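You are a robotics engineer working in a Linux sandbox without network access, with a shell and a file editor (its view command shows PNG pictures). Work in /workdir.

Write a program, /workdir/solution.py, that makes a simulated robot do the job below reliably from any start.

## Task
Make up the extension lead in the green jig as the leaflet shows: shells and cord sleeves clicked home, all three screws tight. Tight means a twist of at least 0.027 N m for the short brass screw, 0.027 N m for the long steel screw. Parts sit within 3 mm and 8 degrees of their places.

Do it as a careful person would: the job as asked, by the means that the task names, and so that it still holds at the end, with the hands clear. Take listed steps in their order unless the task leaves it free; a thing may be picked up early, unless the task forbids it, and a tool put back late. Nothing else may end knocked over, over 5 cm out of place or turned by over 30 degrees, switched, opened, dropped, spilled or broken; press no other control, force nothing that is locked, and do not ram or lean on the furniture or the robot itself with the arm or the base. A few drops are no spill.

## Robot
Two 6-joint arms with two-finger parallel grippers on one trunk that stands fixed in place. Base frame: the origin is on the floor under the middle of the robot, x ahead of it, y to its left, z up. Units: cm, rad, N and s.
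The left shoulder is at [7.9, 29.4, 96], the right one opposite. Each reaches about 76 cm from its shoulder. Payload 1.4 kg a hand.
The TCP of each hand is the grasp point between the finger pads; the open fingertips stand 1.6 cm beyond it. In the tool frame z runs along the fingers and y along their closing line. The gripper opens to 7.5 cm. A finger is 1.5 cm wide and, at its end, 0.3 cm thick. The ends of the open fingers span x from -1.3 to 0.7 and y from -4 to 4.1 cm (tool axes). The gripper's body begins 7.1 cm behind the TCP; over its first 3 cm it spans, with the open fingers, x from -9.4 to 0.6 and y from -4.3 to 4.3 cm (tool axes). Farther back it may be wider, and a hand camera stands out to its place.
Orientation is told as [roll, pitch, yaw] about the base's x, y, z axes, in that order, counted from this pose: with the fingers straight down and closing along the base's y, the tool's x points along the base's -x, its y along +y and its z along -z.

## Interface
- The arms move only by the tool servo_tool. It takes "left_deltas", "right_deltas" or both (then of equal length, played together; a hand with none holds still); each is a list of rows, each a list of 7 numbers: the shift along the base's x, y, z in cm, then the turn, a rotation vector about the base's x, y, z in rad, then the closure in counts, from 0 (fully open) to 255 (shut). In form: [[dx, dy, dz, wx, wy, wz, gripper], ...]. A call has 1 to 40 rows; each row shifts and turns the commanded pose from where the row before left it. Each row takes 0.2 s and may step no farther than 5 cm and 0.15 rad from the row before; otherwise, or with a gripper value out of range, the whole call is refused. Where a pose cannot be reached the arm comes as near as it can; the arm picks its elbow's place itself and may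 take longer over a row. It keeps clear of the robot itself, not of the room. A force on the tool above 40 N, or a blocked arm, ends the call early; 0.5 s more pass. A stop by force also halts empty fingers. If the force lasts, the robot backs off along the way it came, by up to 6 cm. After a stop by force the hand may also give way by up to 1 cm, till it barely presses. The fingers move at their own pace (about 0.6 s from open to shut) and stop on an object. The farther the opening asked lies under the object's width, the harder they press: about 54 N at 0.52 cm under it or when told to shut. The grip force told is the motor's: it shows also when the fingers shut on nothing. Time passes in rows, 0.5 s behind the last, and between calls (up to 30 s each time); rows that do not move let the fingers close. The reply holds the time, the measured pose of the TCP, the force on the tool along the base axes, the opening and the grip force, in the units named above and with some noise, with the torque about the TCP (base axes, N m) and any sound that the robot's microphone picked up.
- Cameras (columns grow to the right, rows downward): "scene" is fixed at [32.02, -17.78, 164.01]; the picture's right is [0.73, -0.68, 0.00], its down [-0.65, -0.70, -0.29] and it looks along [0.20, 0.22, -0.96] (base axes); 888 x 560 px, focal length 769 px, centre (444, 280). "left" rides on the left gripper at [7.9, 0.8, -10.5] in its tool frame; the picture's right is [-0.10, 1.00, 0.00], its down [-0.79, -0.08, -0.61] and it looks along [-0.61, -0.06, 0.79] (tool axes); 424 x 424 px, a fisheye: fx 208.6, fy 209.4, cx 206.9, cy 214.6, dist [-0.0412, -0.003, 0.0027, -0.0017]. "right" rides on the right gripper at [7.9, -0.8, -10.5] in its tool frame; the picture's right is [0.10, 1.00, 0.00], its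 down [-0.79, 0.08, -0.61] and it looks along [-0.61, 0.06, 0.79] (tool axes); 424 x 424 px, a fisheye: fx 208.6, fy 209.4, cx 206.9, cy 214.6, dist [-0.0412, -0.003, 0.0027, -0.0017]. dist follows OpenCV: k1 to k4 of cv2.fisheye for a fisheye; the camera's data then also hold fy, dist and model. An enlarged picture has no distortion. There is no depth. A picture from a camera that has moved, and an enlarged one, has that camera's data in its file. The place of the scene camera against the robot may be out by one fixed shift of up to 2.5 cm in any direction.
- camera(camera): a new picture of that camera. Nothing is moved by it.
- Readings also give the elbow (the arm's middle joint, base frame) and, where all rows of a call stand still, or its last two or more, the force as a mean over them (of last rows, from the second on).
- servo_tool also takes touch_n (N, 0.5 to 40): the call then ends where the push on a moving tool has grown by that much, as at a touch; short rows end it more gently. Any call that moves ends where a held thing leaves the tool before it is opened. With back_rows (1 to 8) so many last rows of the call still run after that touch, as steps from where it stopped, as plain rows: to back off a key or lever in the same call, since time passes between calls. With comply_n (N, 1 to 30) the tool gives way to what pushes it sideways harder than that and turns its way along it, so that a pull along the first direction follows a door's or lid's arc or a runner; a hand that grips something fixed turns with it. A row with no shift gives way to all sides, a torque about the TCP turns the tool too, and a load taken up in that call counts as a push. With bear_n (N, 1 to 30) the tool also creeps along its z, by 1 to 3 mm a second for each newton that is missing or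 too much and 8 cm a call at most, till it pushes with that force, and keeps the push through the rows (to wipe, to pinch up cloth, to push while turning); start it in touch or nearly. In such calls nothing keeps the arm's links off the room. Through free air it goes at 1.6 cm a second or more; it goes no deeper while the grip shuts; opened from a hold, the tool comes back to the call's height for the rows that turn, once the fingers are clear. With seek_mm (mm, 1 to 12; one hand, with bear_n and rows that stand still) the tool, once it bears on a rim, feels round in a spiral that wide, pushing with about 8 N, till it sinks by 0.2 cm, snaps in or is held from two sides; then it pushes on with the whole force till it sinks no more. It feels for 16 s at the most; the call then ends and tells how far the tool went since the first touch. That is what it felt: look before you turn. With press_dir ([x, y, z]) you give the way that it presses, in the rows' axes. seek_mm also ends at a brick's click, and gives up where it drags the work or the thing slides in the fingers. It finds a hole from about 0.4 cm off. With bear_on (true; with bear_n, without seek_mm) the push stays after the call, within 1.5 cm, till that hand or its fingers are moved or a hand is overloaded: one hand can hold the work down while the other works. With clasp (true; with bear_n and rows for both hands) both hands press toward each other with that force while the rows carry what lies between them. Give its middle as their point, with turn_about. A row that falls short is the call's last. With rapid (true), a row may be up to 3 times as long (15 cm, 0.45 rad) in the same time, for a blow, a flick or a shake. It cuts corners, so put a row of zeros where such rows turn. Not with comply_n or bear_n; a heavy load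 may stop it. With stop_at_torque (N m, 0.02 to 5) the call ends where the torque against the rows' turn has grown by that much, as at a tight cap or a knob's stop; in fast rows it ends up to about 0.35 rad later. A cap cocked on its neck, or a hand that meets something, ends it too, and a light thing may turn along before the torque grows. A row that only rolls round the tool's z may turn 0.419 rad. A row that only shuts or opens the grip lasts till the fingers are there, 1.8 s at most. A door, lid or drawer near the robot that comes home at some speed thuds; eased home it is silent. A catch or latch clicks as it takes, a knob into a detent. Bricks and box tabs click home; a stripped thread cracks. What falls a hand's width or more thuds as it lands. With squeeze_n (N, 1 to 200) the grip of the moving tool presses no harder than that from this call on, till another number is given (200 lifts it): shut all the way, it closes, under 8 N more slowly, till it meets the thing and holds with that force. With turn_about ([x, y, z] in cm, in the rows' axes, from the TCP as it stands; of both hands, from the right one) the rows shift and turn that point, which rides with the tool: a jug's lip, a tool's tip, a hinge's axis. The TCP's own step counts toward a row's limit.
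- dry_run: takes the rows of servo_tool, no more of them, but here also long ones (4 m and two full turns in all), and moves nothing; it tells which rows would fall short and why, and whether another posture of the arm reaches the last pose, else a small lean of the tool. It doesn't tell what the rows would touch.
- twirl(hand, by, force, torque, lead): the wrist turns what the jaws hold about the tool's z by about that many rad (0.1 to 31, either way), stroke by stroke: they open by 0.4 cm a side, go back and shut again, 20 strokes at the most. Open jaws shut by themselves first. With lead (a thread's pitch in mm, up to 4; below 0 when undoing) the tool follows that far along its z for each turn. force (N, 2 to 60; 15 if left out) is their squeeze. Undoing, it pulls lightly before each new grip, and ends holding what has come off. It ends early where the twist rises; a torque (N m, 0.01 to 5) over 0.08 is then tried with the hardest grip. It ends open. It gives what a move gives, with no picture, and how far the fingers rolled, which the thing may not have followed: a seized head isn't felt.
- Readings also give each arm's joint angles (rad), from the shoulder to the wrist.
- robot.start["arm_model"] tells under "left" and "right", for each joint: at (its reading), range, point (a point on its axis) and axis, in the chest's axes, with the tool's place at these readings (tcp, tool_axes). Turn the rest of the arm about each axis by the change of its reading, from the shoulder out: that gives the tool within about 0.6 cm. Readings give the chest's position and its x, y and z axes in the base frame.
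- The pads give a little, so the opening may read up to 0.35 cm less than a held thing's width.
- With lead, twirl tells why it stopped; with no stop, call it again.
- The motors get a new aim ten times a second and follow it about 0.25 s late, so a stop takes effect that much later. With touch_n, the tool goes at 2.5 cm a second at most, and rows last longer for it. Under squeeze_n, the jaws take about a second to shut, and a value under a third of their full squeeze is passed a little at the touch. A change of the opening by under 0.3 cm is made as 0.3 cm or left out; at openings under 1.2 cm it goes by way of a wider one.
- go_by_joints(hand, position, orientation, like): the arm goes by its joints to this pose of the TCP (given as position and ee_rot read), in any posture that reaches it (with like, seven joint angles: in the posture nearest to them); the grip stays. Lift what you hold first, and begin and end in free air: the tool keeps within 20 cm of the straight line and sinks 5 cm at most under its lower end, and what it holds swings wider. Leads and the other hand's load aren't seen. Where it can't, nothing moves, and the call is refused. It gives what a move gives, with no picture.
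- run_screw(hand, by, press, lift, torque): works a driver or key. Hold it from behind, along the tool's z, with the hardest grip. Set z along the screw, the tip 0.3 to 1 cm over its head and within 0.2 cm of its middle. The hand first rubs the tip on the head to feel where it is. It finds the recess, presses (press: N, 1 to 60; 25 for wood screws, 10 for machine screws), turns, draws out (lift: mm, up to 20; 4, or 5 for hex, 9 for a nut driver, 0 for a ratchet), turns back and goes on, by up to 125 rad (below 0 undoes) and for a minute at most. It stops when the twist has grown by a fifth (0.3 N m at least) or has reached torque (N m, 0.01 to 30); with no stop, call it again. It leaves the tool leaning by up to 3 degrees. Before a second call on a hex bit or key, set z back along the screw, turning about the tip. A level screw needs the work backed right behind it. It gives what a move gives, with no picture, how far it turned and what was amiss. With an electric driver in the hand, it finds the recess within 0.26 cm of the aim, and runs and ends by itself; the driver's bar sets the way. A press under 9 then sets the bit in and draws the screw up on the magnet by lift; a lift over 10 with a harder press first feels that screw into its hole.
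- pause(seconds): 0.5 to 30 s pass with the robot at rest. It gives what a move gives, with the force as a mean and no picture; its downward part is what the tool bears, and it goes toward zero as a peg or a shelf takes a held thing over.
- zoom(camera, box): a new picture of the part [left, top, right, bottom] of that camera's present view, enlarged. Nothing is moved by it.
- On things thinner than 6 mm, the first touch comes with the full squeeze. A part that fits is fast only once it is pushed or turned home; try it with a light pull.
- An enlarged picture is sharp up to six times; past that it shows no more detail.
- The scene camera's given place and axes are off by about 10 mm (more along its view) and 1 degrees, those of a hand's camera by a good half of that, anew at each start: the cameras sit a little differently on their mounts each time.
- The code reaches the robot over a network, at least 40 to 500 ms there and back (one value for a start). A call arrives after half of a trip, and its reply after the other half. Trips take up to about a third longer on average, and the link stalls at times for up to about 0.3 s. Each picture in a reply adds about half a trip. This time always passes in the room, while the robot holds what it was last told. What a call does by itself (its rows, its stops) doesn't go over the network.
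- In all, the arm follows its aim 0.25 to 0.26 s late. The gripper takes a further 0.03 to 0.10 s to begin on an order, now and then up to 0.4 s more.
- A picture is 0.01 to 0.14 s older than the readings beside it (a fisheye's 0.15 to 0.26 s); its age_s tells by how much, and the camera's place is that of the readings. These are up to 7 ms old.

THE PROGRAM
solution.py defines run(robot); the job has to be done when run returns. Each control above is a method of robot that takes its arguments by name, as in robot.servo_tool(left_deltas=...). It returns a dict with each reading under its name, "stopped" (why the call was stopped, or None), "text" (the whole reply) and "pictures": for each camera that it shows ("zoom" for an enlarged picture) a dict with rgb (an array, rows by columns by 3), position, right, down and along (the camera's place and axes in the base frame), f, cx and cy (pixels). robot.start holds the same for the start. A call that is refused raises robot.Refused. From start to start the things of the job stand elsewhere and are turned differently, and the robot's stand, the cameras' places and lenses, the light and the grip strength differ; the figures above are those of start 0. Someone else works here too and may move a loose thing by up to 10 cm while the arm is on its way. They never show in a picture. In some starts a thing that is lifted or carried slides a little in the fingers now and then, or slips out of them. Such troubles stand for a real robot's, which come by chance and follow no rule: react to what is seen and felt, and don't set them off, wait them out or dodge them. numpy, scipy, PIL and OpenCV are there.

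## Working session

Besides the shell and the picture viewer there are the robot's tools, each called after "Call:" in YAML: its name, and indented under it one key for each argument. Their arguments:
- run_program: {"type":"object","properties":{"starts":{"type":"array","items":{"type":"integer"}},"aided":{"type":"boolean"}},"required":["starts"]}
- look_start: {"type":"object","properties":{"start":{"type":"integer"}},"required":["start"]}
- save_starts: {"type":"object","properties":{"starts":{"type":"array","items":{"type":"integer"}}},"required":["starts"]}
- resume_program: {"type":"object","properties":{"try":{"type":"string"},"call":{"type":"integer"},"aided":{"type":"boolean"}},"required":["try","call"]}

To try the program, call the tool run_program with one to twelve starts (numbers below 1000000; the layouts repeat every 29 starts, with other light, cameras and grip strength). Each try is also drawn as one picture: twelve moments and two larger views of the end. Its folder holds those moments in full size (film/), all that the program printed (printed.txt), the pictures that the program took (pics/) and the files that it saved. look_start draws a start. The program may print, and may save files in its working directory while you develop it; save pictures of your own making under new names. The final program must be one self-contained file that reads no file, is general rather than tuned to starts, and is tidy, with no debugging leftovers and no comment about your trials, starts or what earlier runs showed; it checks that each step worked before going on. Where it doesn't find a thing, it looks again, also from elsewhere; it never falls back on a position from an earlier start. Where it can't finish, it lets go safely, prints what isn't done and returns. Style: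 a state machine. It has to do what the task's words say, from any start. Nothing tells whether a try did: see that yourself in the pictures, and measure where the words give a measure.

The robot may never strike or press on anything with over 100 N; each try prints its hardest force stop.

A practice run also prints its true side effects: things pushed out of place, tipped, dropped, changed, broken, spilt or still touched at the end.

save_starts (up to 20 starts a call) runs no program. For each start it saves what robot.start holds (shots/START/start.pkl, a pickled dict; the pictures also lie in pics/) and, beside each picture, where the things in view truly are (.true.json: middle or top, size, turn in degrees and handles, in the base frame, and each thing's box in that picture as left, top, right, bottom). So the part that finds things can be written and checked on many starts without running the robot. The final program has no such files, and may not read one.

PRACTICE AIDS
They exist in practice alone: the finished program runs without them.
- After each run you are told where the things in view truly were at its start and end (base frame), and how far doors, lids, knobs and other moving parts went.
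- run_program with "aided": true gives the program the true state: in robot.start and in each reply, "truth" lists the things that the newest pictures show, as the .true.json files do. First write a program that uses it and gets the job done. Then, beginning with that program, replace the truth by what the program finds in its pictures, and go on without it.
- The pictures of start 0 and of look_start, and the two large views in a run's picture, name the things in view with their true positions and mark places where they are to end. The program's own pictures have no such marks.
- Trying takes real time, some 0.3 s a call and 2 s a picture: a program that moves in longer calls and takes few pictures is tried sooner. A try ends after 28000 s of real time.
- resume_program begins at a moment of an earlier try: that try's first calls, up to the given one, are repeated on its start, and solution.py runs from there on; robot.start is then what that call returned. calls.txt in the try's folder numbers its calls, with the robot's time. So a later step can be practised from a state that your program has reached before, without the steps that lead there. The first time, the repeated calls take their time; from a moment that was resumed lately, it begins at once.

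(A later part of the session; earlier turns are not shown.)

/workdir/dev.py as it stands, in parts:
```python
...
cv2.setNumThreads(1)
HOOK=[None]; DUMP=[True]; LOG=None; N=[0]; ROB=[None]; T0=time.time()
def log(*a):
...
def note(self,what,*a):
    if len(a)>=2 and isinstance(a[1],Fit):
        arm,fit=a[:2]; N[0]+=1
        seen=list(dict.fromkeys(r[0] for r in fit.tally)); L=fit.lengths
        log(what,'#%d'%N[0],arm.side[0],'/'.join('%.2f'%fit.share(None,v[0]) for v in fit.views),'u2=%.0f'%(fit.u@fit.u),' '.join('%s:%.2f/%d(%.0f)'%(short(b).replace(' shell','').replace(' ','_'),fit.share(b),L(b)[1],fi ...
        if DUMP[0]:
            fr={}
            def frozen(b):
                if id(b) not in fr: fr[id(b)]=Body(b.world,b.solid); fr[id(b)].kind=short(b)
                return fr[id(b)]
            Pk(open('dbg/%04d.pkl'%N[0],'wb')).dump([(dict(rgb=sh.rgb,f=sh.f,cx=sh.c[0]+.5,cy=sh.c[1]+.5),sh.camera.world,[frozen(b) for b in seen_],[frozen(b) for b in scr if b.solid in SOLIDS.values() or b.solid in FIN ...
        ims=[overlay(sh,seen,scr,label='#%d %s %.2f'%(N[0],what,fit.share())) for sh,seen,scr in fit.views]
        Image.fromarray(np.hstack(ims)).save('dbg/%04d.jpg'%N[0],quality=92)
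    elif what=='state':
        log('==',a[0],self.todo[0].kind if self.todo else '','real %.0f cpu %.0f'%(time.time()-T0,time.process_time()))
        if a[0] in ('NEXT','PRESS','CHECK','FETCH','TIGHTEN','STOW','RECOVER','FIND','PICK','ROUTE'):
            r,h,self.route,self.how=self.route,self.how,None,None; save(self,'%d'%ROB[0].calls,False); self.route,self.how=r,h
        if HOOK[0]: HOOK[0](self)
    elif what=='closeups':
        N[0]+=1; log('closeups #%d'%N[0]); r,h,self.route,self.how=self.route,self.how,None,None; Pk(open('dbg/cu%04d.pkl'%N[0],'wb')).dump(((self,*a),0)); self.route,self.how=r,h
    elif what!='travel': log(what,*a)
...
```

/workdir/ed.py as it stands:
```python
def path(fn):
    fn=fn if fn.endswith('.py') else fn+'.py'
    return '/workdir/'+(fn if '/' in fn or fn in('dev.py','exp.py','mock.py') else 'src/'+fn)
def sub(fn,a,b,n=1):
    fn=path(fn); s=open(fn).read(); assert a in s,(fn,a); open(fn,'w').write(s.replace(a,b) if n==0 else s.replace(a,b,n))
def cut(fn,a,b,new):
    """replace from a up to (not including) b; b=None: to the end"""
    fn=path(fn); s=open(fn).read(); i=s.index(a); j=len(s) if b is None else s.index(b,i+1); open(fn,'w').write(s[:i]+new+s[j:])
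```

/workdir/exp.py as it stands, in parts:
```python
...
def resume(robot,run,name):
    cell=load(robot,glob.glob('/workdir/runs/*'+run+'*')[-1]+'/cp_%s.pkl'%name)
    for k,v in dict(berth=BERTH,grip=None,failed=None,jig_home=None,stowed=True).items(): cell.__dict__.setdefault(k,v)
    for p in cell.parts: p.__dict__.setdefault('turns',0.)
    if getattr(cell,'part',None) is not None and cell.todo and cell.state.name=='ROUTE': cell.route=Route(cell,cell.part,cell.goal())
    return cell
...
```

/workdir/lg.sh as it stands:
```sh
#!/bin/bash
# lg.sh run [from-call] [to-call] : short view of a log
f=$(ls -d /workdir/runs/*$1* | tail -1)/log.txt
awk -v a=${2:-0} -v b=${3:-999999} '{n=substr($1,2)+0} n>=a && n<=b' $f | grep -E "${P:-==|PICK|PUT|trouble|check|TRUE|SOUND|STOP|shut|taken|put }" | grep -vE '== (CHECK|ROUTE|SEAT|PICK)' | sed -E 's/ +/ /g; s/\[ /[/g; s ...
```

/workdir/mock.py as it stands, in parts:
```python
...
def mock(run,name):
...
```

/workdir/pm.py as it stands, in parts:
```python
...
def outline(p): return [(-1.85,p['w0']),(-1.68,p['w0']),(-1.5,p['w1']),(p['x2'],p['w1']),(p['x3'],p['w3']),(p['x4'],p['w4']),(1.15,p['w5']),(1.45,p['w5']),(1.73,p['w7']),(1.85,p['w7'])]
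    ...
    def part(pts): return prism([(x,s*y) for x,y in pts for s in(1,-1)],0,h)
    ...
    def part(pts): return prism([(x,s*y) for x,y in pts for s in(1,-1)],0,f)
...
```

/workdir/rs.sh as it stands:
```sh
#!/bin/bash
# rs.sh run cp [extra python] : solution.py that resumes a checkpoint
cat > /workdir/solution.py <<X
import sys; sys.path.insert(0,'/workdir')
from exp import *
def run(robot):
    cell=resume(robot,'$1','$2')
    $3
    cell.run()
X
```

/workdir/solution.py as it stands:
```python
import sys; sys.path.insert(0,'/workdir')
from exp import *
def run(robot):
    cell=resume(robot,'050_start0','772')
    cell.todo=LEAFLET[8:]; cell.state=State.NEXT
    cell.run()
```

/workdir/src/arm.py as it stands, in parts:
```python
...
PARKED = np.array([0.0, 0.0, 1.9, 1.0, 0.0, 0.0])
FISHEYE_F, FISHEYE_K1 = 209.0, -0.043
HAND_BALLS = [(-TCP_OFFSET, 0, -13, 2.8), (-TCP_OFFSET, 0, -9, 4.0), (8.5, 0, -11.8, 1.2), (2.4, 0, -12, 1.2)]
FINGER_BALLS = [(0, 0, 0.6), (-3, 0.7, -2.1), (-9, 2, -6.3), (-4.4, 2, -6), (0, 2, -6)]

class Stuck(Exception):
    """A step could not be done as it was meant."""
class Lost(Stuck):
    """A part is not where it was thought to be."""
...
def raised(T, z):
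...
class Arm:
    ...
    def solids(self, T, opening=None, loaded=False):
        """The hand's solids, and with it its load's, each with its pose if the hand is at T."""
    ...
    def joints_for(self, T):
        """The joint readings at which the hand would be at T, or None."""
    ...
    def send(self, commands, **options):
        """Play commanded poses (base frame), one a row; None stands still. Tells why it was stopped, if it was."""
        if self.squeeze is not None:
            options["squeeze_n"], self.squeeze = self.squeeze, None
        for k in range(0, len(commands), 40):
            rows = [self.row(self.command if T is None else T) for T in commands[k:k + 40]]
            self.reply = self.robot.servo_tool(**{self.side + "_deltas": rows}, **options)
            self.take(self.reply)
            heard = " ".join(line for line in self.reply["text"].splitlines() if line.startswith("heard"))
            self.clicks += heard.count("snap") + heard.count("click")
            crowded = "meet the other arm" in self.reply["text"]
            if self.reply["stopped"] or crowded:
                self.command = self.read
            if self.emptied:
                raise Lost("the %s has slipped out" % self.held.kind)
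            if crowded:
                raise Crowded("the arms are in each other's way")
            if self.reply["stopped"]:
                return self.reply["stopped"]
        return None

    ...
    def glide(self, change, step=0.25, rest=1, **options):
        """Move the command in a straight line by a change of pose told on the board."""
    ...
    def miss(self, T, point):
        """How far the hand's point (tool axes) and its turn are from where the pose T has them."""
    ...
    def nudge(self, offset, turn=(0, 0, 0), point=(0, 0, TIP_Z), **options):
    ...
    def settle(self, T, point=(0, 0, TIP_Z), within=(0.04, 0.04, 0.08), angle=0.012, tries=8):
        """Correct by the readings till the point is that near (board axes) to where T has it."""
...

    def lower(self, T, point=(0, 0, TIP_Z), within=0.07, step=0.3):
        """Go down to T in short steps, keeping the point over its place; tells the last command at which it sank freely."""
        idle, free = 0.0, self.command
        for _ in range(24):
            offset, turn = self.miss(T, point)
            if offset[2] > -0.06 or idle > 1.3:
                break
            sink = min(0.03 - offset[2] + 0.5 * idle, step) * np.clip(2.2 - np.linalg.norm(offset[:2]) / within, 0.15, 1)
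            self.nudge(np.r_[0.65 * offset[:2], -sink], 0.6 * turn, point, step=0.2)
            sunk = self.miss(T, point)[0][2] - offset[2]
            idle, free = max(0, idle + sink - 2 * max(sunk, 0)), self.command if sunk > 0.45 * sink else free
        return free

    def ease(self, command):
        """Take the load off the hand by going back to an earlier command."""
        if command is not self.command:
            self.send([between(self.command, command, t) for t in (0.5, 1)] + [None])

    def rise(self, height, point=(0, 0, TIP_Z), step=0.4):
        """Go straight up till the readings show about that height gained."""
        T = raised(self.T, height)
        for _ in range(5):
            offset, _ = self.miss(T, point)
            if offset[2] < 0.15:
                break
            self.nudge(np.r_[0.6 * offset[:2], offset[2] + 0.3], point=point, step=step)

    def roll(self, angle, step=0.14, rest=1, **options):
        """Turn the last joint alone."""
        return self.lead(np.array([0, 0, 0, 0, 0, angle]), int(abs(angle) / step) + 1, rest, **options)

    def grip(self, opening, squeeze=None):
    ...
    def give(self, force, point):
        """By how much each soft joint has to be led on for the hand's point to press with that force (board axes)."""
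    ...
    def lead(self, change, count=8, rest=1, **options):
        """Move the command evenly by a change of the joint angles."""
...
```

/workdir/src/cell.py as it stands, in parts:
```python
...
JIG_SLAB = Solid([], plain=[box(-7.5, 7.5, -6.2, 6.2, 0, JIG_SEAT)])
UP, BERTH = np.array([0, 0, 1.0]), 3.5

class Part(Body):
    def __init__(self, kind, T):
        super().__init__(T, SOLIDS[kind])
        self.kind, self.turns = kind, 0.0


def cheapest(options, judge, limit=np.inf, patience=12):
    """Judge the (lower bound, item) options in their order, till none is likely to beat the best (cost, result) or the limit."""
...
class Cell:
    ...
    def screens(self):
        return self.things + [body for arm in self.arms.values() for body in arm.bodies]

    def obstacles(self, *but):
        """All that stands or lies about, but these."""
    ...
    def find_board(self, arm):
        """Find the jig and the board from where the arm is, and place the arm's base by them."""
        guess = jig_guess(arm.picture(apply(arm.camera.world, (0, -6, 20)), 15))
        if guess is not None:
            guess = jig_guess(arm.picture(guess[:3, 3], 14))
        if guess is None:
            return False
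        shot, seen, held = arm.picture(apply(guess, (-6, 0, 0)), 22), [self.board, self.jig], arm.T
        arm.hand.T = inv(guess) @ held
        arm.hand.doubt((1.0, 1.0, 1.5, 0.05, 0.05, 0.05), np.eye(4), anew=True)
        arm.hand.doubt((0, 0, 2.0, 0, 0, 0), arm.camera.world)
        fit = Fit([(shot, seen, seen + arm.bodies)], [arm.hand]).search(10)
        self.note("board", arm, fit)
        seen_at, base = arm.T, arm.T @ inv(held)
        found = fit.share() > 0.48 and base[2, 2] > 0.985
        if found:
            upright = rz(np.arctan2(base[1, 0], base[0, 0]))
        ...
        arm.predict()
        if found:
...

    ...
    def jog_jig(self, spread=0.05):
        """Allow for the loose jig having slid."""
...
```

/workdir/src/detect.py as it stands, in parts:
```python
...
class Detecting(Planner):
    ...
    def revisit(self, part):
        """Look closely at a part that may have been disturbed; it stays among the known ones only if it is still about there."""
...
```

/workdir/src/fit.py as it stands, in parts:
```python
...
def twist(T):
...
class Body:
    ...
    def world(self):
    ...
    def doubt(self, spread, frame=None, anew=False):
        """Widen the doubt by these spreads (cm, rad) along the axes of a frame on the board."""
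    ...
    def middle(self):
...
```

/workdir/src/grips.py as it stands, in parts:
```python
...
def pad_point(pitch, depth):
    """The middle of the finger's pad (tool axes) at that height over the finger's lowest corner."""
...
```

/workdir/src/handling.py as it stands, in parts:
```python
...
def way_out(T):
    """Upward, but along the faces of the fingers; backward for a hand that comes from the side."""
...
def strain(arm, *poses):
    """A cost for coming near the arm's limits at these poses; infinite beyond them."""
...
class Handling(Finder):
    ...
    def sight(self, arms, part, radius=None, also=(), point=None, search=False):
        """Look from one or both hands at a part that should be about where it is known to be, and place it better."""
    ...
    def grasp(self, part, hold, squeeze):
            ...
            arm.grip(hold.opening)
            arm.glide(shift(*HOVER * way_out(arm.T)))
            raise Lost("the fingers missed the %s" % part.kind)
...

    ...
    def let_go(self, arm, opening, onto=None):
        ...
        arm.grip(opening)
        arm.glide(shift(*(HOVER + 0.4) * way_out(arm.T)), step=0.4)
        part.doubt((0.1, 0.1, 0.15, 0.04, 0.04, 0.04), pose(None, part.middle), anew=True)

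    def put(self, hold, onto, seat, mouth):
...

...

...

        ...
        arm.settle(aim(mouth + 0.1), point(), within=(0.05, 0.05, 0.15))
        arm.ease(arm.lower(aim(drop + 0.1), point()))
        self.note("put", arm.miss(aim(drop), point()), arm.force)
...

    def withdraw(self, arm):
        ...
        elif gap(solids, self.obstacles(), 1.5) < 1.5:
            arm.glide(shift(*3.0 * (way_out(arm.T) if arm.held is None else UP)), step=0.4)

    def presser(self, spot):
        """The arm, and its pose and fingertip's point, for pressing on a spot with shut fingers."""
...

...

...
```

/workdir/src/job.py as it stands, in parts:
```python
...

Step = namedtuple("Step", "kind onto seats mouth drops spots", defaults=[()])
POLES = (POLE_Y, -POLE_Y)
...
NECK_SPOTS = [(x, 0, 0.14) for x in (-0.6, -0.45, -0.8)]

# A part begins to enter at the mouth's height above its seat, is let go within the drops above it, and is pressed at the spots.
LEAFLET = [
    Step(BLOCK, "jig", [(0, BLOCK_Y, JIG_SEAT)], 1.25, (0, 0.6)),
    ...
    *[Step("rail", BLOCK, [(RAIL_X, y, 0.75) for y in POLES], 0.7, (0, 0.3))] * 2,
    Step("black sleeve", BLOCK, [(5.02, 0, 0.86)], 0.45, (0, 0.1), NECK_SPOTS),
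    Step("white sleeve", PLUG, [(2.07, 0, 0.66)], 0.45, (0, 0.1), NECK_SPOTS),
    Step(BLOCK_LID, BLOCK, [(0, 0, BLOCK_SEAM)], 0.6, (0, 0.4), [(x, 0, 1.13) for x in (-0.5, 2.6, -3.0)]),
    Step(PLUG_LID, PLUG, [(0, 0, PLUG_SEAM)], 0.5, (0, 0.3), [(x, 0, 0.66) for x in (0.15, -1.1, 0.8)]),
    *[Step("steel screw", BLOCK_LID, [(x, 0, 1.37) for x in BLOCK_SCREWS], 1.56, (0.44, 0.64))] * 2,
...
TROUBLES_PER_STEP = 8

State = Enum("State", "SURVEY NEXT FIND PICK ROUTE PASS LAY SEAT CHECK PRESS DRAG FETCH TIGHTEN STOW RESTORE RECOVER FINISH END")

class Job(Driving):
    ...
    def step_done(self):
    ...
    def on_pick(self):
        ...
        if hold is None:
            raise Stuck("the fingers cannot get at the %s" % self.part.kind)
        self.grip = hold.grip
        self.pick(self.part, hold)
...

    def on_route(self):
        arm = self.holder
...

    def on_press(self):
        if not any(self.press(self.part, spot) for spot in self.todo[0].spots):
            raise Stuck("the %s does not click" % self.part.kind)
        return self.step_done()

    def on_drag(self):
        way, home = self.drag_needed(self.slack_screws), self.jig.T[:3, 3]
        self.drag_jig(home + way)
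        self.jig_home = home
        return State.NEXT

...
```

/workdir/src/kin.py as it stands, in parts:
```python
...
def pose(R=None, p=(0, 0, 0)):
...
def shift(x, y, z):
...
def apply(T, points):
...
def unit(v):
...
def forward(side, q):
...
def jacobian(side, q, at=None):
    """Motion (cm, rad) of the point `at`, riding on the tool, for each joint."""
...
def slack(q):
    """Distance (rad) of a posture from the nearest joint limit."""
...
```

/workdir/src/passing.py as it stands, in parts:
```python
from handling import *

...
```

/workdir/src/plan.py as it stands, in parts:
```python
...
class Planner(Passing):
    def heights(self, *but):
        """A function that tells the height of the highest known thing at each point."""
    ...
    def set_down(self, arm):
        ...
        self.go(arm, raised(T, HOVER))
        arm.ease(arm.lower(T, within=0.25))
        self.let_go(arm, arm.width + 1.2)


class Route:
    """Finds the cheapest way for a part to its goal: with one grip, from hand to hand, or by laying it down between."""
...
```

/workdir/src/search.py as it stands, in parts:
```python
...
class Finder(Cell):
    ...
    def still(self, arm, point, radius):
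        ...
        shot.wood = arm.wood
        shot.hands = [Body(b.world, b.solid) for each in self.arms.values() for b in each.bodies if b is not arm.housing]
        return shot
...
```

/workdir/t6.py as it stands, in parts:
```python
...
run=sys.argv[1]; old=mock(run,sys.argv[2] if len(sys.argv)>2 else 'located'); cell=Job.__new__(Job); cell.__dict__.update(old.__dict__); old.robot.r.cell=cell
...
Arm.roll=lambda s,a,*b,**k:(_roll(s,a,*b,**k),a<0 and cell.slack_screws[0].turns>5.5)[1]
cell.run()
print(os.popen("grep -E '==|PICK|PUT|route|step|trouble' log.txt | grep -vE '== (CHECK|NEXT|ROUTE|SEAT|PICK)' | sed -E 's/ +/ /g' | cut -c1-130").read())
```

```bash
cd /workdir; python3 - <<'X'
from ed import *
# --- arm
sub('arm','FISHEYE_F, FISHEYE_K1 = 209.0, -0.043\n','FISHEYE_F, FISHEYE_K1 = 209.0, -0.043\nUP = np.array([0, 0, 1.0])\n')
sub('cell','UP, BERTH = np.array([0, 0, 1.0]), 3.5','BERTH = 3.5')
sub('arm','self.clicks += heard.count("snap") + heard.count("click")','self.clicks += heard.count("snap") + heard.count("click") - heard.count("pop")')
cut('arm','    def lower(self','    def roll(self','''    def lower(self, T, point=(0, 0, TIP_Z), within=0.07, step=0.3):
        """Go down to T in short steps, keeping the point over its place; tells how far the command went on after a touch."""
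        idle = 0.0
        for _ in range(24):
            offset, turn = self.miss(T, point)
            if offset[2] > -0.06 or idle > 1.3:
                break
            sink = min(0.03 - offset[2] + 0.5 * idle, step) * np.clip(2.2 - np.linalg.norm(offset[:2]) / within, 0.15, 1)
            self.nudge(np.r_[0.65 * offset[:2], -sink], 0.6 * turn, point, step=0.2)
            idle = max(0, idle + sink - 2 * max(self.miss(T, point)[0][2] - offset[2], 0))
        return idle

    def set_on(self, T, point=(0, 0, TIP_Z), within=0.07):
        """Go down to T or to a touch, and take the load off the hand there."""
        idle = self.lower(T, point, within)
        if idle > 0.3:
            self.nudge(idle * UP, step=0.5)

    def rise(self, height, point=(0, 0, TIP_Z), way=UP):
        """Go straight up, or another way, till the readings show about that distance gained."""
        T = shift(*height * way) @ self.T
        for _ in range(5):
            offset, _ = self.miss(T, point)
            if offset @ way < 0.3:
                break
            self.nudge(0.6 * offset + (0.4 * offset @ way + 0.5) * way, point=point, step=0.4)

''')
sub('plan','arm.ease(arm.lower(T, within=0.25))','arm.set_on(T, within=0.25)')
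sub('handling','arm.ease(arm.lower(aim(drop + 0.1), point()))','arm.set_on(aim(drop + 0.1), point())')
sub('handling','arm.glide(shift(*(HOVER + 0.4) * way_out(arm.T)), step=0.4)','arm.rise(HOVER, way=way_out(arm.T))')
sub('handling','arm.glide(shift(*HOVER * way_out(arm.T)))','arm.rise(HOVER, way=way_out(arm.T))')
sub('handling','arm.glide(shift(*3.0 * (way_out(arm.T) if arm.held is None else UP)), step=0.4)','arm.rise(HOVER, way=way_out(arm.T) if arm.held is None else UP)')
sub('cell','return self.things + [body for arm in self.arms.values() for body in arm.bodies]','return self.things + [body for arm in self.arms.values() for body in [arm.hand] + arm.fingers]')
sub('cell','[(shot, seen, seen + arm.bodies)]','[(shot, seen, seen + arm.fingers)]',0)
sub('search','for each in self.arms.values() for b in each.bodies if b is not arm.housing]','for b in self.screens if b not in self.things]')
sub('cell','self.kind, self.turns = kind, 0.0','self.kind, self.turns, self.snaps = kind, 0.0, 0')
# --- pressing and shoving
cut('handling','    def presser(self','NOTHING' if False else None,'''    def fingertip(self, spot, turns, fits_at):
        """The cost, and the arm, its pose and its fingertip's point, for touching a spot with the shut hand in one of the turns."""
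        def judge(item):
            cost, arm, T, point = item
            room = fits_at(arm, T)
            return room > 0.03 and (cost + 4 * (0.2 - room), (arm, T, point))

        options = []
        for arm, yaw, pitch in product(self.arms.values(), turns, np.radians([0, -12, 12, -24, 24])):
            R, point = rz(yaw) @ DOWN @ ry(pitch), pad_point(pitch, 0.03)
            T = pose(R, spot - R @ point)
            cost = strain(arm, T, raised(T, HOVER)) + 3 * (pitch - 0.1) ** 2
            if cost < np.inf:
                q = arm.joints_for(T)
                yielding = np.abs(jacobian(arm.side, q, apply(forward(arm.side, q), point))[2] / STIFFNESS).max()
                cost += 0.1 * np.abs(q - arm.q).sum() + max(0, 0.35 - slack(q)) + 5 * max(0, yielding - 0.6)
                options.append((cost, (cost, arm, T, point)))
        return cheapest(options, judge)

    def come_over(self, arm, T, point, part, also=()):
        """Bring the shut fingers just over their pose T by a part, looking at it; tells T as it is then known."""
        beside = apply(inv(part.world), apply(T, point))
        arm.grip(0, SQUEEZE)
        self.go(arm, raised(T, 1.6))
        for height, within in ((1.2, 0.25), (0.6, 0.07)):
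            arm.settle(raised(T, height), point, within=(within, within, 0.3), angle=0.03)
            self.sight([arm], part, also=also)
            T = shift(*apply(part.world, beside) - apply(T, point)) @ T
        return T

    def press(self, part, spot, snaps):
        """Press on a spot of a part (its own axes), harder and harder, till it has that many snaps home."""
        things = self.obstacles()
        best = self.fingertip(apply(part.world, spot), np.radians(np.arange(0, 360, 30)),
                              lambda arm, T: gap(arm.solids(raised(T, 0.25), 0.0), things, 0.2))[1]
        if best is None:
            raise Stuck("no fingertip gets at the place to be pressed")
        (arm, T, point), before, led = best, part.T, np.zeros(6)
        T, heard = self.come_over(arm, T, point, part, [part.parent]), arm.clicks - part.snaps
        if np.linalg.norm((part.T - before)[:2, 3]) > 0.25:
            raise Lost("the %s has been moved" % part.kind)
        arm.lower(raised(T, -0.1), point, 0.1)
        for force in PUSHES:
            step = arm.give(-force * UP, point) - led
            stopped = arm.lead(step, 4, 2)
            led = 0 * led if stopped else led + step
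            self.note("press", force, arm.force, apply(arm.T, point))
            if stopped or arm.clicks - heard >= snaps:
                break
        arm.lead(-led, 6)
        self.jog_jig()
        arm.rise(HOVER)
        part.snaps = max(0, arm.clicks - heard)
        part.doubt((0.05, 0.05, 0.2, 0.04, 0.04, 0.02), pose(None, part.middle), anew=True)
        self.sight([arm], part, also=[part.parent])
''')
sub('plan','''class Route:''','''    def elbow_room(self, part):
        """The share of the ground round a part on which nothing else stands."""
        height, corners = self.heights(part), apply(part.world, part.solid.outline[::len(part.solid.outline) // 30])
        around = np.array([rz(k * np.pi / 4)[0] * margin for k in range(8) for margin in (0.3, 0.6, 0.9, 1.2)])
        return np.mean(height(corners[:, None] + around) < corners[:, 2].min() + 0.15)

    def shove(self, part, loose):
        """Push a part, or a loose one beside it, along the ground till there is more room round it; tells which it pushed."""
        def judge(item):
            cost, body, way, length = item
            things, points = self.obstacles(body), apply(body.world, body.solid.outline)
            steps = [shift(*t * way + 0.12 * UP) for t in np.arange(0, length + 0.1, 0.3)]
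            rooms = [gap([(step @ body.world, body.solid)], things, 0.1) for step in steps]
            if min(rooms) < rooms[0] - 0.03:
                return None

            def fits_at(arm, T):
                room = min(gap(arm.solids(raised(T, z), 0.0), things + [body], 0.2) for z in (0.15, 0.8))
                return room > 0.03 and min(room, *(gap(arm.solids(step @ T, 0.0), things, 0.2) for step in steps[2::2]))

            back = np.r_[body.middle[:2], height(body.middle) + 0.06] + way * ((points - body.middle) @ way).min()
            turns = np.arctan2(way[1], way[0]) + np.radians([90, 180, 270])
            extra, how = min((self.fingertip(back - ahead * way, turns, fits_at) for ahead in (0.55, 0.9)), key=lambda o: o[0])
            return how and (cost + 0.3 * extra, (body, way * (length + 0.4), *how))

        options, height, room = [], self.heights(*loose), self.elbow_room(part)
        for body in (b for b in loose if b is part or gap([(part.world, part.solid)], [b], 1.0) < 1.0):
            start = body.T
            along = start[:3, 2] if "screw" in body.kind else start[:3, 0]
            for turn, length in product(np.arange(8) * np.pi / 4, (1.5, 2.5, 4.0)):
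                way = rz(turn) @ unit(along * (1, 1, 0))
                level = height(body.middle + np.outer(np.arange(0, length + 0.8, 0.3), way))
                body.T = shift(*length * way) @ start
                cost = 6 * (room - self.elbow_room(part)) + 0.08 * length + 0.3 * abs(np.sin(2 * turn))
                if cost < 0.3 and np.ptp(level) < 0.1 and body.middle[1] > min(TABLE_EDGE + 1.5, body.middle[1] - length * way[1]):
                    options.append((cost, (cost, body, way, length)))
                body.T = start
        best = cheapest(options, judge, patience=3)[1]
        if best is None:
            raise Stuck("the fingers cannot get at the %s" % part.kind)
        body, way, arm, T, point = best
        self.note("shove", body.kind, way, arm.side, T[:3, 0], T[:3, 2])
        T = self.come_over(arm, T, point, body)
        arm.set_on(raised(T, -0.1), point)
        T = shift(*(T - arm.T)[:2, 3], 0) @ arm.T
        for share in np.linspace(0, 1, int(np.linalg.norm(way) / 0.5) + 2)[1:]:
            arm.settle(shift(*share * way) @ T, point, within=(0.15, 0.15, 0.1), angle=0.04, tries=2)
        arm.nudge(-0.4 * unit(way))
        arm.rise(HOVER)
        body.T = shift(*way - 0.4 * unit(way)) @ body.T
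        return body


class Route:''')
sub('plan','''        self.let_go(arm, arm.width + 1.2)


    def elbow''','''        self.let_go(arm, arm.width + 1.2)

    def elbow''')
# --- job
sub('job','"kind onto seats mouth drops spots", defaults=[()])','"kind onto seats mouth drops snaps spots", defaults=[0, ()])')
sub('job','(0, 0.1), NECK_SPOTS','(0, 0.1), 1, NECK_SPOTS',0)
sub('job','(0, 0.4), [(x','(0, 0.4), 2, [(x'); sub('job','(0, 0.3), [(x','(0, 0.3), 2, [(x')
sub('job','is let go within the drops above it, and is pressed at the spots.','is let go within the drops above it,\n# and is pressed at the spots till its snaps are heard.')
sub('job','FIND PICK ROUTE','FIND SHOVE PICK ROUTE')
sub('job','''            raise Stuck("the fingers cannot get at the %s" % self.part.kind)
        self.grip''','''            return State.SHOVE
        self.grip''')
sub('job','''    def on_route(self):''','''    def on_shove(self):
        self.troubles += 1
        if self.troubles > TROUBLES_PER_STEP:
            raise Stuck("the fingers cannot get at the %s" % self.part.kind)
        pushed = self.shove(self.part, [part for part in self.parts if part not in self.seated and part.kind in GRIPS])
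        self.last_seen = pushed.middle
        self.revisit(pushed)
        return State.PICK

    def on_route(self):''')
cut('job','    def on_press(self):','    def on_drag','''    def on_press(self):
        step = self.todo[0]
        for spot in step.spots:
            self.press(self.part, spot, step.snaps)
            self.note("pressed", self.part.snaps, twist(inv(self.seat) @ self.part.T))
            if self.part.snaps >= step.snaps:
                return self.step_done()
        raise Stuck("the %s does not click" % self.part.kind)

''')
sub('exp.py',"p.__dict__.setdefault('turns',0.)","p.__dict__.setdefault('turns',0.); p.__dict__.setdefault('snaps',0)")
sub('dev.py',"        if HOOK[0]: HOOK[0](self)\n","        if HOOK[0]: HOOK[0](self)\n        if time.time()-T0>LIMIT[0] or a[0] in LIMIT[1:] or a[0]=='NEXT' and self.wanted in LIMIT[1:]: raise Enough\n")
sub('dev.py',"HOOK=[None];","class Enough(BaseException): pass\nLIMIT=[1500]; HOOK=[None];")
X
cat >> exp.py <<'X'
def go(cell):
    try: cell.run()
    except Enough: log('ENOUGH')
X
sed -i 's/    cell.run()/    go(cell)/' rs.sh; grep -n "ease\b\|ease(" src/*.py; cat t6.py
```

```text
# kinematic dry run of the whole job from a 'located' checkpoint
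from mock import *
run=sys.argv[1]; old=mock(run,sys.argv[2] if len(sys.argv)>2 else 'located'); cell=Job.__new__(Job); cell.__dict__.update(old.__dict__); old.robot.r.cell=cell
for a in cell.arms.values(): a.clicks=0
for p in cell.parts: p.turns=0.
cell.__dict__.update(berth=BERTH,grip=None,failed=None,jig_home=None,stowed=True,trouble=None)
if len(sys.argv)<3: cell.todo,cell.seated,cell.tight=list(LEAFLET),[],[]
else: cell.todo=LEAFLET[len(cell.seated):]
cell.part=cell.route=cell.how=None; cell.troubles=0; cell.state=State.NEXT
Driving.stands_firm=lambda s:True
_roll=Arm.roll
Arm.roll=lambda s,a,*b,**k:(_roll(s,a,*b,**k),a<0 and cell.slack_screws[0].turns>5.5)[1]
cell.run()
print(os.popen("grep -E '==|PICK|PUT|route|step|trouble' log.txt | grep -vE '== (CHECK|NEXT|ROUTE|SEAT|PICK)' | sed -E 's/ +/ /g' | cut -c1-130").read())
```

```bash
cd /workdir; python3 - <<'X'
from ed import *
sub('/t6.py'[1:] if False else './t6.py','cell.run()','Detecting.revisit=lambda s,p:None\nfor p in cell.parts: p.snaps=2\nLIMIT[:]=[600,"FIND"]\ngo(cell)')
sub('./t6.py',"route|step|trouble","route|step|trouble|shove")
X
head -30 mock.py | cut -c1-200; time python3 t6.py 050_start0 772 2>&1 | tail -60
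```

```text
"""a perfect kinematic stand-in for the robot, to catch slips in the code before a real try"""
from exp import *
class Mock:
    Refused=ValueError
    def __init__(s,start,cell=None):
        s.start=start; s.cell=cell; s.t=0
        s.T={k:(cell.arms[k].command if cell else read_pose(k,start)) for k in SIDES}; s.w={k:7.5 for k in SIDES}
    def reply(s):
        r=dict(time_s=s.t,stopped=None,text='heard: snap, snap')
        for k,T in s.T.items():
            a=Rotation.from_matrix(T[:3,:3]@DOWN.T).as_euler('xyz')
            r.update({k+'_position':T[:3,3].copy(),k+'_ee_rot':a,k+'_grip_width':s.w[k],k+'_grip_force':20.*(s.w[k]<1),k+'_ft_force':np.zeros(3),k+'_torque':np.zeros(3)})
        return r
    def servo_tool(s,left_deltas=(),right_deltas=(),**o):
        for k,rows in (('left',left_deltas),('right',right_deltas)):
            assert len(rows)<=40
            for r in rows:
                assert np.linalg.norm(r[:3])<=5 and np.linalg.norm(r[3:6])<=.15 and 0<=r[6]<=255,r
                s.T[k]=pose(rot(r[3:6])@s.T[k][:3,:3],s.T[k][:3,3]+r[:3]); s.w[k]=7.5*(1-r[6]/255); s.t+=.2
            if rows and s.w[k]==0: s.w[k]=s.width(k)
        s.t+=1; return s.reply()
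    def width(s,k):
        arm=s.cell.arms[k]
        if arm.held is not None: return arm.shut_width
        T=arm.pose_at(inverse(k,s.T[k]))
        for w in np.arange(arm.width,0,-.03):
            if gap(arm.solids(T,w)[:2],s.cell.parts,.1)<-.03: return w
        return 0.
    def zoom(s,camera,box):
        C=s.T[camera]@s.cell.arms[camera].told_mount if camera!='scene' else np.eye(4)
Not done (the fingers cannot get at the brass screw): brass screw not fitted, steel screw not tight, steel screw not tight.
[772 0s] route cream upper shell 1.533
[772 0s] PICK left tilt=[-34. -0.] x=[-0.8 -0. ] open=4.40 cost=0.33 gT=[-2.9 0. 2.01] w=3.70 drop=0.00 [-20.53 0.5 -0. -0.42 -0.0
[789 27s] step SEAT 0.486 True
[789 27s] PUT left tilt=[-34. -2.] x=[-0.8 -0. ] open=4.80 cost=0.49 gT=[-2.9 0. 2.01] w=3.70 drop=0.00 [0. 0. 0.9 0. 0. 0. ]
[805 55s] == PRESS cream upper shell real 1 cpu 3
[819 83s] route white upper shell 2.295
[819 83s] PICK right tilt=[12. 8.] x=[-1. -0.] open=3.84 cost=0.72 gT=[-0.03 -0.2 1.82] w=2.74 drop=0.00 [-11.5 0.8 0.6 0. 0. 0. ]
[837 108s] step SEAT 0.299 True
[837 108s] PUT right tilt=[12. 8.] x=[-1. -0.] open=3.84 cost=0.30 gT=[-0.03 -0.2 1.82] w=2.74 drop=0.10 [0. 0. 0.7 0. 0. 0. ]
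[852 126s] == PRESS white upper shell real 5 cpu 6
[865 145s] route steel screw 3.708
[865 145s] route steel screw 4.899
[865 145s] PICK left tilt=[ 5. -1.] x=[-0.9 0.5] open=1.39 cost=0.20 gT=[ 1.54 0. -1.37] w=0.29 drop=0.04 [-27.7 0.9 0.31 103. -26
[888 200s] step LAY 3.495 True
[888 200s] == LAY steel screw real 22 cpu 24
[888 200s] PUT left tilt=[7. 0.] x=[-0.9 0.5] open=1.39 cost=0.02 gT=[ 1.54 0. -1.37] w=0.29 drop=0.00 [-20.22 -7.45 0.29 105.18 -
[904 227s] route steel screw 1.673
[904 227s] route steel screw 4.904
[904 227s] PICK left tilt=[-7. 0.] x=[ 0.9 -0.5] open=1.39 cost=0.03 gT=[ 1.56 0. -1.47] w=0.29 drop=0.00 [-20.22 -7.45 0.29 105.1
[927 283s] step PASS 1.498 True
[927 283s] == PASS steel screw real 36 cpu 38
[953 337s] step SEAT 0.096 True
[953 337s] PUT right tilt=[12. -2.] x=[-1. 0.] open=1.64 cost=0.10 gT=[-0.19 0. 1.24] w=0.54 drop=0.44 [ 0.9 0. 1.37 0. 0. 180. ]
[971 369s] route steel screw 4.81
[971 369s] PICK left tilt=[3. 1.] x=[-0.9 0.5] open=0.98 cost=0.77 gT=[1.47 0. 0.1 ] w=0.54 drop=0.00 [-27.53 -11.95 -0.68 101.19 
[992 413s] step LAY 3.526 True
[992 413s] == LAY steel screw real 48 cpu 49
[992 413s] PUT left tilt=[7. 0.] x=[-0.9 0.5] open=1.64 cost=0.02 gT=[1.47 0. 0.1 ] w=0.54 drop=0.00 [-20.22 -7.45 0.29 105.18 -28
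[1008 443s] route steel screw 1.704
[1008 443s] PICK left tilt=[-7. 0.] x=[ 0.9 -0.5] open=1.39 cost=0.03 gT=[ 1.56 0. -1.47] w=0.29 drop=0.00 [-20.22 -7.45 0.29 105.
[1030 490s] step PASS 1.53 True
[1030 490s] == PASS steel screw real 55 cpu 56
[1056 544s] step SEAT 0.128 True
[1056 544s] PUT right tilt=[12. -2.] x=[-1. 0.] open=1.64 cost=0.13 gT=[-0.19 0. 1.24] w=0.54 drop=0.44 [ -1.9 0. 1.37 0. 0. 180. 
[1074 576s] route brass screw inf
[1074 576s] == SHOVE brass screw real 57 cpu 58
[1074 576s] trouble the fingers cannot get at the brass screw
[1074 576s] == RECOVER brass screw real 59 cpu 60
[1074 576s] route brass screw inf
[1074 576s] == SHOVE brass screw real 59 cpu 61
[1074 576s] trouble the fingers cannot get at the brass screw
[1074 576s] == RECOVER brass screw real 61 cpu 63
[1074 576s] route brass screw inf
[1074 576s] == SHOVE brass screw real 61 cpu 63
[1074 576s] trouble the fingers cannot get at the brass screw
[1074 576s] == RECOVER brass screw real 63 cpu 65
[1074 576s] route brass screw inf
[1074 576s] == SHOVE brass screw real 63 cpu 65
[1074 576s] trouble the fingers cannot get at the brass screw
[1074 576s] == RECOVER brass screw real 65 cpu 67
[1074 576s] route brass screw inf
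[1074 576s] == SHOVE brass screw real 65 cpu 67
[1074 576s] trouble the fingers cannot get at the brass screw
[1074 576s] == FINISH brass screw real 65 cpu 67

real	1m7.422s
user	1m6.864s
sys	0m0.417s
```

```bash
cd /workdir; cat > t10.py <<'X'
from mock import *
import plan
old=mock('050_start0','772'); cell=old
part=[p for p in cell.parts if p.kind=='brass screw'][0]
cell.parts=[p for p in cell.parts if p.kind!='steel screw']
print(tw(part.world),part.middle.round(2),part.world[:3,2].round(2), cell.elbow_room(part))
_c=plan.cheapest
def ch(options,judge,*a,**k):
    if k.get('patience')==3:
        for c,it in sorted(options,key=lambda o:o[0])[:14]:
            things=cell.obstacles(part); way=it[2]
            print(round(c,2),way.round(2),it[3],np.round([gap([(shift(*t*way+0.12*UP)@part.world,part.solid)],things,.1) for t in np.arange(0,it[3],.3)][:6],2),(judge(it) or [None])[0])
    return _c(options,judge,*a,**k)
plan.cheapest=ch
try: cell.shove(part,[part])
except Stuck as e: print(e)
X
python3 t10.py
```

```text
[-27.84  -1.42   0.31  58.95 -64.7   72.26] [-27.79  -0.73   0.19] [-0.06 -0.98  0.17] 0.7944078947368421
-1.03 [0.06 1.   0.  ] 2.5 [0.03 0.03 0.07 0.08 0.08 0.08] None
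-0.96 [0.06 1.   0.  ] 1.5 [0.03 0.03 0.07 0.08 0.08] None
-0.91 [0.06 1.   0.  ] 4.0 [0.03 0.03 0.07 0.08 0.08 0.08] None
-0.88 [-0.06 -1.    0.  ] 1.5 [0.03 0.08 0.08 0.08 0.08] None
-0.81 [ 0.66 -0.75  0.  ] 1.5 [0.03 0.08 0.08 0.08 0.08] None
-0.71 [0.75 0.66 0.  ] 1.5 [0.03 0.08 0.08 0.08 0.08] None
-0.71 [ 0.66 -0.75  0.  ] 2.5 [0.03 0.08 0.08 0.08 0.08 0.08] None
-0.68 [ 1.   -0.06  0.  ] 1.5 [0.03 0.08 0.08 0.08 0.08] None
-0.66 [-0.66  0.75  0.  ] 2.5 [ 0.03 -0.18 -0.39 -0.39 -0.24 -0.03] None
-0.61 [-0.66  0.75  0.  ] 4.0 [ 0.03 -0.18 -0.39 -0.39 -0.24 -0.03] None
-0.59 [ 0.66 -0.75  0.  ] 4.0 [0.03 0.08 0.08 0.08 0.08 0.08] None
-0.4 [-0.06 -1.    0.  ] 2.5 [0.03 0.08 0.08 0.08 0.08 0.08] None
0.16 [-0.66  0.75  0.  ] 1.5 [ 0.03 -0.18 -0.39 -0.39 -0.24] None
the fingers cannot get at the brass screw
```

```bash
cd /workdir; python3 - <<'X'
from ed import *
sub('plan','''            extra, how = min((self.fingertip(back - ahead * way, turns, fits_at) for ahead in (0.55, 0.9)), key=lambda o: o[0])
            return how and (cost + 0.3 * extra, (body, way * (length + 0.4), *how))
''','''            for aside, behind in product((0, 0.3, -0.3, 0.55, -0.55), (0.55, 0.9)):
                extra, how = self.fingertip(back + aside * np.cross(UP, way) - behind * way, turns, fits_at)
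                if how is not None:
                    return cost + 0.3 * extra + 0.5 * abs(aside), (body, way * (length + behind - 0.3), *how)
            return None
''')
X
time python3 t10.py; tail -3 runs_off/log.txt
```

```text
[-27.84  -1.42   0.31  58.95 -64.7   72.26] [-27.79  -0.73   0.19] [-0.06 -0.98  0.17] 0.7944078947368421
-1.03 [0.06 1.   0.  ] 2.5 [0.03 0.03 0.07 0.08 0.08 0.08] -0.6038752717680472
-0.96 [0.06 1.   0.  ] 1.5 [0.03 0.03 0.07 0.08 0.08] -0.5309147454522579
-0.91 [0.06 1.   0.  ] 4.0 [0.03 0.03 0.07 0.08 0.08 0.08] -0.43229228410882403
-0.88 [-0.06 -1.    0.  ] 1.5 [0.03 0.08 0.08 0.08 0.08] -0.41183972091278576
-0.81 [ 0.66 -0.75  0.  ] 1.5 [0.03 0.08 0.08 0.08 0.08] None
-0.71 [0.75 0.66 0.  ] 1.5 [0.03 0.08 0.08 0.08 0.08] None
-0.71 [ 0.66 -0.75  0.  ] 2.5 [0.03 0.08 0.08 0.08 0.08 0.08] None
-0.68 [ 1.   -0.06  0.  ] 1.5 [0.03 0.08 0.08 0.08 0.08] None
-0.66 [-0.66  0.75  0.  ] 2.5 [ 0.03 -0.18 -0.39 -0.39 -0.24 -0.03] None
-0.61 [-0.66  0.75  0.  ] 4.0 [ 0.03 -0.18 -0.39 -0.39 -0.24 -0.03] None
-0.59 [ 0.66 -0.75  0.  ] 4.0 [0.03 0.08 0.08 0.08 0.08 0.08] None
-0.4 [-0.06 -1.    0.  ] 2.5 [0.03 0.08 0.08 0.08 0.08 0.08] 0.06783133171879321
0.16 [-0.66  0.75  0.  ] 1.5 [ 0.03 -0.18 -0.39 -0.39 -0.24] None
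[772 0s] shove brass screw [0.168 2.745 0.   ] left [-0.976  0.06  -0.208] [ 0.208 -0.013 -0.978]
[773 1s] SOUND heard: snap, snapTraceback (most recent call last):
  File "/workdir/t10.py", line 15, in <module>
    try: cell.shove(part,[part])
         ~~~~~~~~~~^^^^^^^^^^^^^
  File "/workdir/src/plan.py", line 128, in shove
    T = self.come_over(arm, T, point, body)
  File "/workdir/src/handling.py", line 200, in come_over
    self.go(arm, raised(T, 1.6))
    ~~~~~~~^^^^^^^^^^^^^^^^^^^^^
  File "/workdir/src/cell.py", line 263, in go
    if any(apart(arm.balls(p), there) < self.berth or gap(arm.solids(arm.pose_at(p), loaded=True), other.bodies, 4) < 4 for p in way):
       ~~~^^^^^^^^^^^^^^^^^^^^^^^^^^^^^^^^^^^^^^^^^^^^^^^^^^^^^^^^^^^^^^^^^^^^^^^^^^^^^^^^^^^^^^^^^^^^^^^^^^^^^^^^^^^^^^^^^^^^^^^^^^^
  File "/workdir/src/cell.py", line 263, in <genexpr>
    if any(apart(arm.balls(p), there) < self.berth or gap(arm.solids(arm.pose_at(p), loaded=True), other.bodies, 4) < 4 for p in way):
                                        ^^^^^^^^^^
AttributeError: 'Job' object has no attribute 'berth'

real	0m8.550s
user	0m8.265s
sys	0m0.248s
```

```bash
cd /workdir; ./rs.sh 050_start0 772 "cell.todo=LEAFLET[8:]; cell.state=State.NEXT; LIMIT[:]=[1500,'FIND']"
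```

```text
(no output)
```

Call:
resume_program:
  try: "050_start0"
  call: 772
  aided: true

```text
start 0: the program ran to its end; ended at 2521 s after 432 calls; force stops 0; side effects: el screw2 is still touched; picture: runs/059_start0/film.png
truly, at the start (base frame, cm): brass prong middle [51.5, 6.3, 73.3], turned 98.0 degrees; brass contact rail middle [49.3, 27.2, 72.2], turned 156.0 degrees; brass prong middle [46.6, 7.3, 73.3], turned 139.0 degrees; brass contact rail middle [48.4, 12.8, 73.5], turned 2.0 degrees; white lower shell middle [60.8, 4.5, 74.0], turned -90.0 degrees; cream lower shell middle [61.0, 13.5, 74.0], turned -90.0 degrees; white upper shell middle [54.6, 4.5, 74.0], turned -90.0 degrees; cream upper shell middle [54.3, 13.5, 73.6], turned -90.0 degrees; white cord sleeve middle [57.0, -21.1, 74.0], turned -90.0 degrees; black cord sleeve middle [51.2, -21.6, 74.0], turned -90.0 degrees; long steel screw middle [55.1, 21.5, 73.2], turned 63.0 degrees; long steel screw middle [42.3, 21.3, 72.2], turned 157.0 degrees; yellow flat screwdriver middle [60.1, 21.8, 79.7], turned -90.0 degrees; green jig middle [53.8, -7.0, 74.4], turned -90.0 degrees; lead work board middle [53.8, -10.0, 74.6], turned -90.0 degrees; short grey cord middle [53.8, -34.6, 73.3]
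truly, at the end (base frame, cm): brass prong middle [55.9, -7.1, 75.0], turned -92.0 degrees; brass contact rail middle [52.0, -6.6, 75.2], turned -91.0 degrees; brass prong middle [57.7, -7.1, 75.0], turned -91.0 degrees; brass contact rail middle [50.1, -6.6, 75.2], turned -90.0 degrees; white lower shell middle [56.8, -9.3, 74.8], turned -90.0 degrees; cream lower shell middle [51.0, -7.1, 74.9], turned -90.0 degrees; white upper shell middle [56.8, -9.3, 75.5], turned -90.0 degrees; cream upper shell middle [51.0, -7.1, 75.9], turned -91.0 degrees; white cord sleeve middle [56.8, -10.7, 75.2], turned -92.0 degrees; black cord sleeve middle [51.0, -11.9, 75.3], turned -86.0 degrees; short brass screw middle [53.1, 20.6, 73.2], turned -69.0 degrees; long steel screw middle [34.3, 29.9, 94.4], turned 95.0 degrees; short grey cord middle [53.3, -24.9, 73.6]; yellow flat screwdriver middle [60.5, 21.6, 79.7], turned -90.0 degrees; lead work board middle [53.5, -10.1, 74.6], turned -91.0 degrees; green jig middle [53.6, -7.1, 74.4], turned -90.0 degrees
Not done (the arms are in each other's way): steel screw not fitted, brass screw not fitted, steel screw not tight.
```

```bash
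cd /workdir; P='==|PICK|PUT|trouble|check|TRUE|SOUND|STOP|shut|taken|put |pressed|shove' W=130 ./lg.sh 059 | head -90
```

```text
[772] == NEXT cream upper shell real 0 cpu 2
[772] PICK left tilt=[-34. -0.] x=[-0.8 -0. ] open=4.40 cost=0.33 gT=[-2.9 0. 2.01] w=3.70 drop=0.00 [-20.53 0.5 -0. -0.42 -0.07 0
[785] shut [0.049 -0.243 -0.049 0.008 0. -0.002] 3.65 3.7 14.7
[788] PUT left tilt=[-34. -2.] x=[-0.8 -0. ] open=4.80 cost=0.49 gT=[-2.9 0. 2.01] w=3.70 drop=0.00 [0. 0. 0.9 0. 0. 0. ]
[804] put (array([-0.022, 0.041, -0.15 ]), array([0.006, -0.004, 0.002])) [-1.011 -3.002 0.573]
[809] TRUE [-0. -2.5 3.2 -1. 0. ] est [0.03 -2.56 3.19]
[809] check cream upper shell [0.001 0.02 0.176 0.012 -0. -0.003]
[809] == PRESS cream upper shell real 48 cpu 15
[827] SOUND heard: snap, snap
[831] pressed 2 [-0.017 0.007 -0.018 0.018 0.006 0.002]
[831] == NEXT white upper shell real 76 cpu 20
[831] TRUE [-0. -2.5 2.9 -1. 0. ] est [-0. -2.58 3. ]
[831] PICK right tilt=[-34. -4.] x=[0.8 0. ] open=3.84 cost=0.85 gT=[0.2 -0.1 1.81] w=2.74 drop=0.00 [-11.5 0.8 0.6 0. 0. 0. ]
[848] shut [-0.061 0.136 0.003 -0.001 -0.001 0.002] 2.75 2.74 14.3
[851] PUT right tilt=[-35. -4.] x=[0.8 0. ] open=3.84 cost=0.52 gT=[0.2 -0.05 1.56] w=2.74 drop=0.20 [0. 0. 0.7 0. 0. 0. ]
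[863] put (array([0.133, -0.042, -0.136]), array([-0.002, -0.002, -0.001])) [1.75 -4.242 0.798]
[868] TRUE [2.2 3.3 2.8 0. 0. ] est [2.21 3.21 2.85]
[868] check white upper shell [-0.013 0.02 0.233 0.014 0.006 -0.004]
[868] == PRESS white upper shell real 128 cpu 38
[890] SOUND heard: snap, snap
[894] pressed 2 [-0.09 -0.065 0.256 0.007 0.027 -0.002]
[894] == NEXT steel screw real 155 cpu 41
[894] TRUE [2.2 3.3 2.5 0. 0. ] est [2.08 3.2 2.87]
[894] PICK left tilt=[5. -1.] x=[-0.9 0.5] open=1.39 cost=0.20 gT=[1.54 0. -1.37] w=0.29 drop=0.04 [-27.7 0.9 0.31 103. -26.25 116
[914] shut [0.013 0.038 0.026 -0. 0.003 -0.002] 0.17 0.29 17.9
[923] == LAY steel screw real 213 cpu 65
[923] PUT left tilt=[7. 0.] x=[-0.9 0.5] open=1.39 cost=0.03 gT=[1.54 0. -1.37] w=0.29 drop=0.00 [-19.72 -7.45 0.29 105.18 -28.18 
[939] put (array([0.073, -0.131, -0.081]), array([-0.005, 0.002, -0.003])) [0.607 1.899 -0.083]
[944] PICK left tilt=[-5. -0.] x=[0.9 -0.5] open=1.39 cost=0.03 gT=[1.56 0. -1.47] w=0.29 drop=0.00 [-19.67 -7.36 0.35 104.11 -26.
[967] shut [0.017 -0.033 0.052 0.001 -0. 0.004] 0.17 0.29 17.3
[976] == PASS steel screw real 291 cpu 90
[1003] taken [-0.008 -0.016 0.026 -0. -0.001 0. ] 0.47 0.54 17.1
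[1012] PUT right tilt=[12. -0.] x=[-1. 0.] open=1.64 cost=0.09 gT=[-0.19 0. 1.24] w=0.54 drop=0.44 [0.9 0. 1.37 0. 0. 180. ]
[1035] put (array([-0.003, 0.137, -0.052]), array([0.002, -0. , -0.001])) [0.589 -0.814 0.284]
[1039] TRUE [0.9 -2.5 2.9 67. 0. ] est [0.78 -2.48 3. ]
[1039] check steel screw [0.089 -0.005 0.079 -0.018 0.055 0.003]
[1039] == NEXT steel screw real 380 cpu 118
[1039] TRUE [0.9 -2.5 2.9 67. 0. ] est [0.78 -2.48 3. ]
[1039] PICK left tilt=[3. 1.] x=[-0.9 0.5] open=0.98 cost=0.77 gT=[1.47 0. 0.1 ] w=0.54 drop=0.00 [-27.53 -11.95 -0.68 101.19 -27.
[1057] shut [-0.085 -0.052 0.065 0.003 0.002 0.001] 0.45 0.54 18.0
[1064] == LAY steel screw real 419 cpu 135
[1064] PUT left tilt=[7. 0.] x=[-0.9 0.5] open=1.64 cost=0.03 gT=[1.47 0. 0.1 ] w=0.54 drop=0.00 [-19.72 -7.45 0.29 105.18 -28.18 
[1067] trouble the arms are in each other's way
[1067] == RECOVER steel screw real 429 cpu 137
[1081] == LAY steel screw real 471 cpu 157
[1081] PUT left tilt=[7. 0.] x=[-0.9 0.5] open=1.64 cost=0.02 gT=[1.47 0. 0.1 ] w=0.54 drop=0.00 [-20.22 -7.45 0.29 105.18 -28.18 
[1084] trouble the arms are in each other's way
[1084] == RECOVER steel screw real 483 cpu 159
[1098] == LAY steel screw real 532 cpu 186
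[1098] PUT left tilt=[4. -1.] x=[-0.8 0.6] open=1.64 cost=0.03 gT=[1.71 -0.04 0.52] w=0.54 drop=0.00 [-20.22 -7.45 0.29 105.18 -28
[1114] put (array([0.002, -0.023, -0.073]), array([0.001, -0.001, -0.003])) [-0.3 -0.301 0.198]
[1119] PICK left tilt=[7. 0.] x=[-0.9 0.5] open=1.64 cost=0.14 gT=[1.47 0. 0.1 ] w=0.54 drop=0.08 [-20.07 -7.46 0.16 105.95 -27.36
[1138] shut [0.028 -0.031 -0.113 -0.002 0.005 -0. ] 0.47 0.54 17.4
[1146] == LAY steel screw real 613 cpu 212
[1146] PUT left tilt=[7. 0.] x=[-0.9 0.5] open=1.64 cost=0.02 gT=[1.47 0. 0.1 ] w=0.54 drop=0.00 [-20.22 -7.45 0.29 105.18 -28.18 
[1170] put (array([0. , 0.05 , -0.022]), array([0.003, -0.002, -0.005])) [-2.002 -3.004 0.881]
[1174] PICK left tilt=[-7. -1.] x=[0.9 -0.5] open=1.39 cost=0.03 gT=[1.56 0. -1.47] w=0.29 drop=0.00 [-20.21 -7.43 0.38 106.07 -28
[1190] shut [0.062 0.109 -0.053 -0.008 0.003 0.003] 0.17 0.29 17.2
[1194] trouble the arms are in each other's way
[1194] == RECOVER steel screw real 662 cpu 225
[1195] trouble the arms are in each other's way
[1195] == RECOVER steel screw real 663 cpu 225
[1196] trouble the arms are in each other's way
[1196] == RECOVER steel screw real 665 cpu 226
[1197] trouble the arms are in each other's way
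[1197] == RECOVER steel screw real 667 cpu 227
[1198] trouble the arms are in each other's way
[1198] == RECOVER steel screw real 668 cpu 227
[1199] trouble the arms are in each other's way
[1199] == RECOVER steel screw real 670 cpu 228
[1200] trouble the arms are in each other's way
[1200] == FINISH steel screw real 671 cpu 228
```

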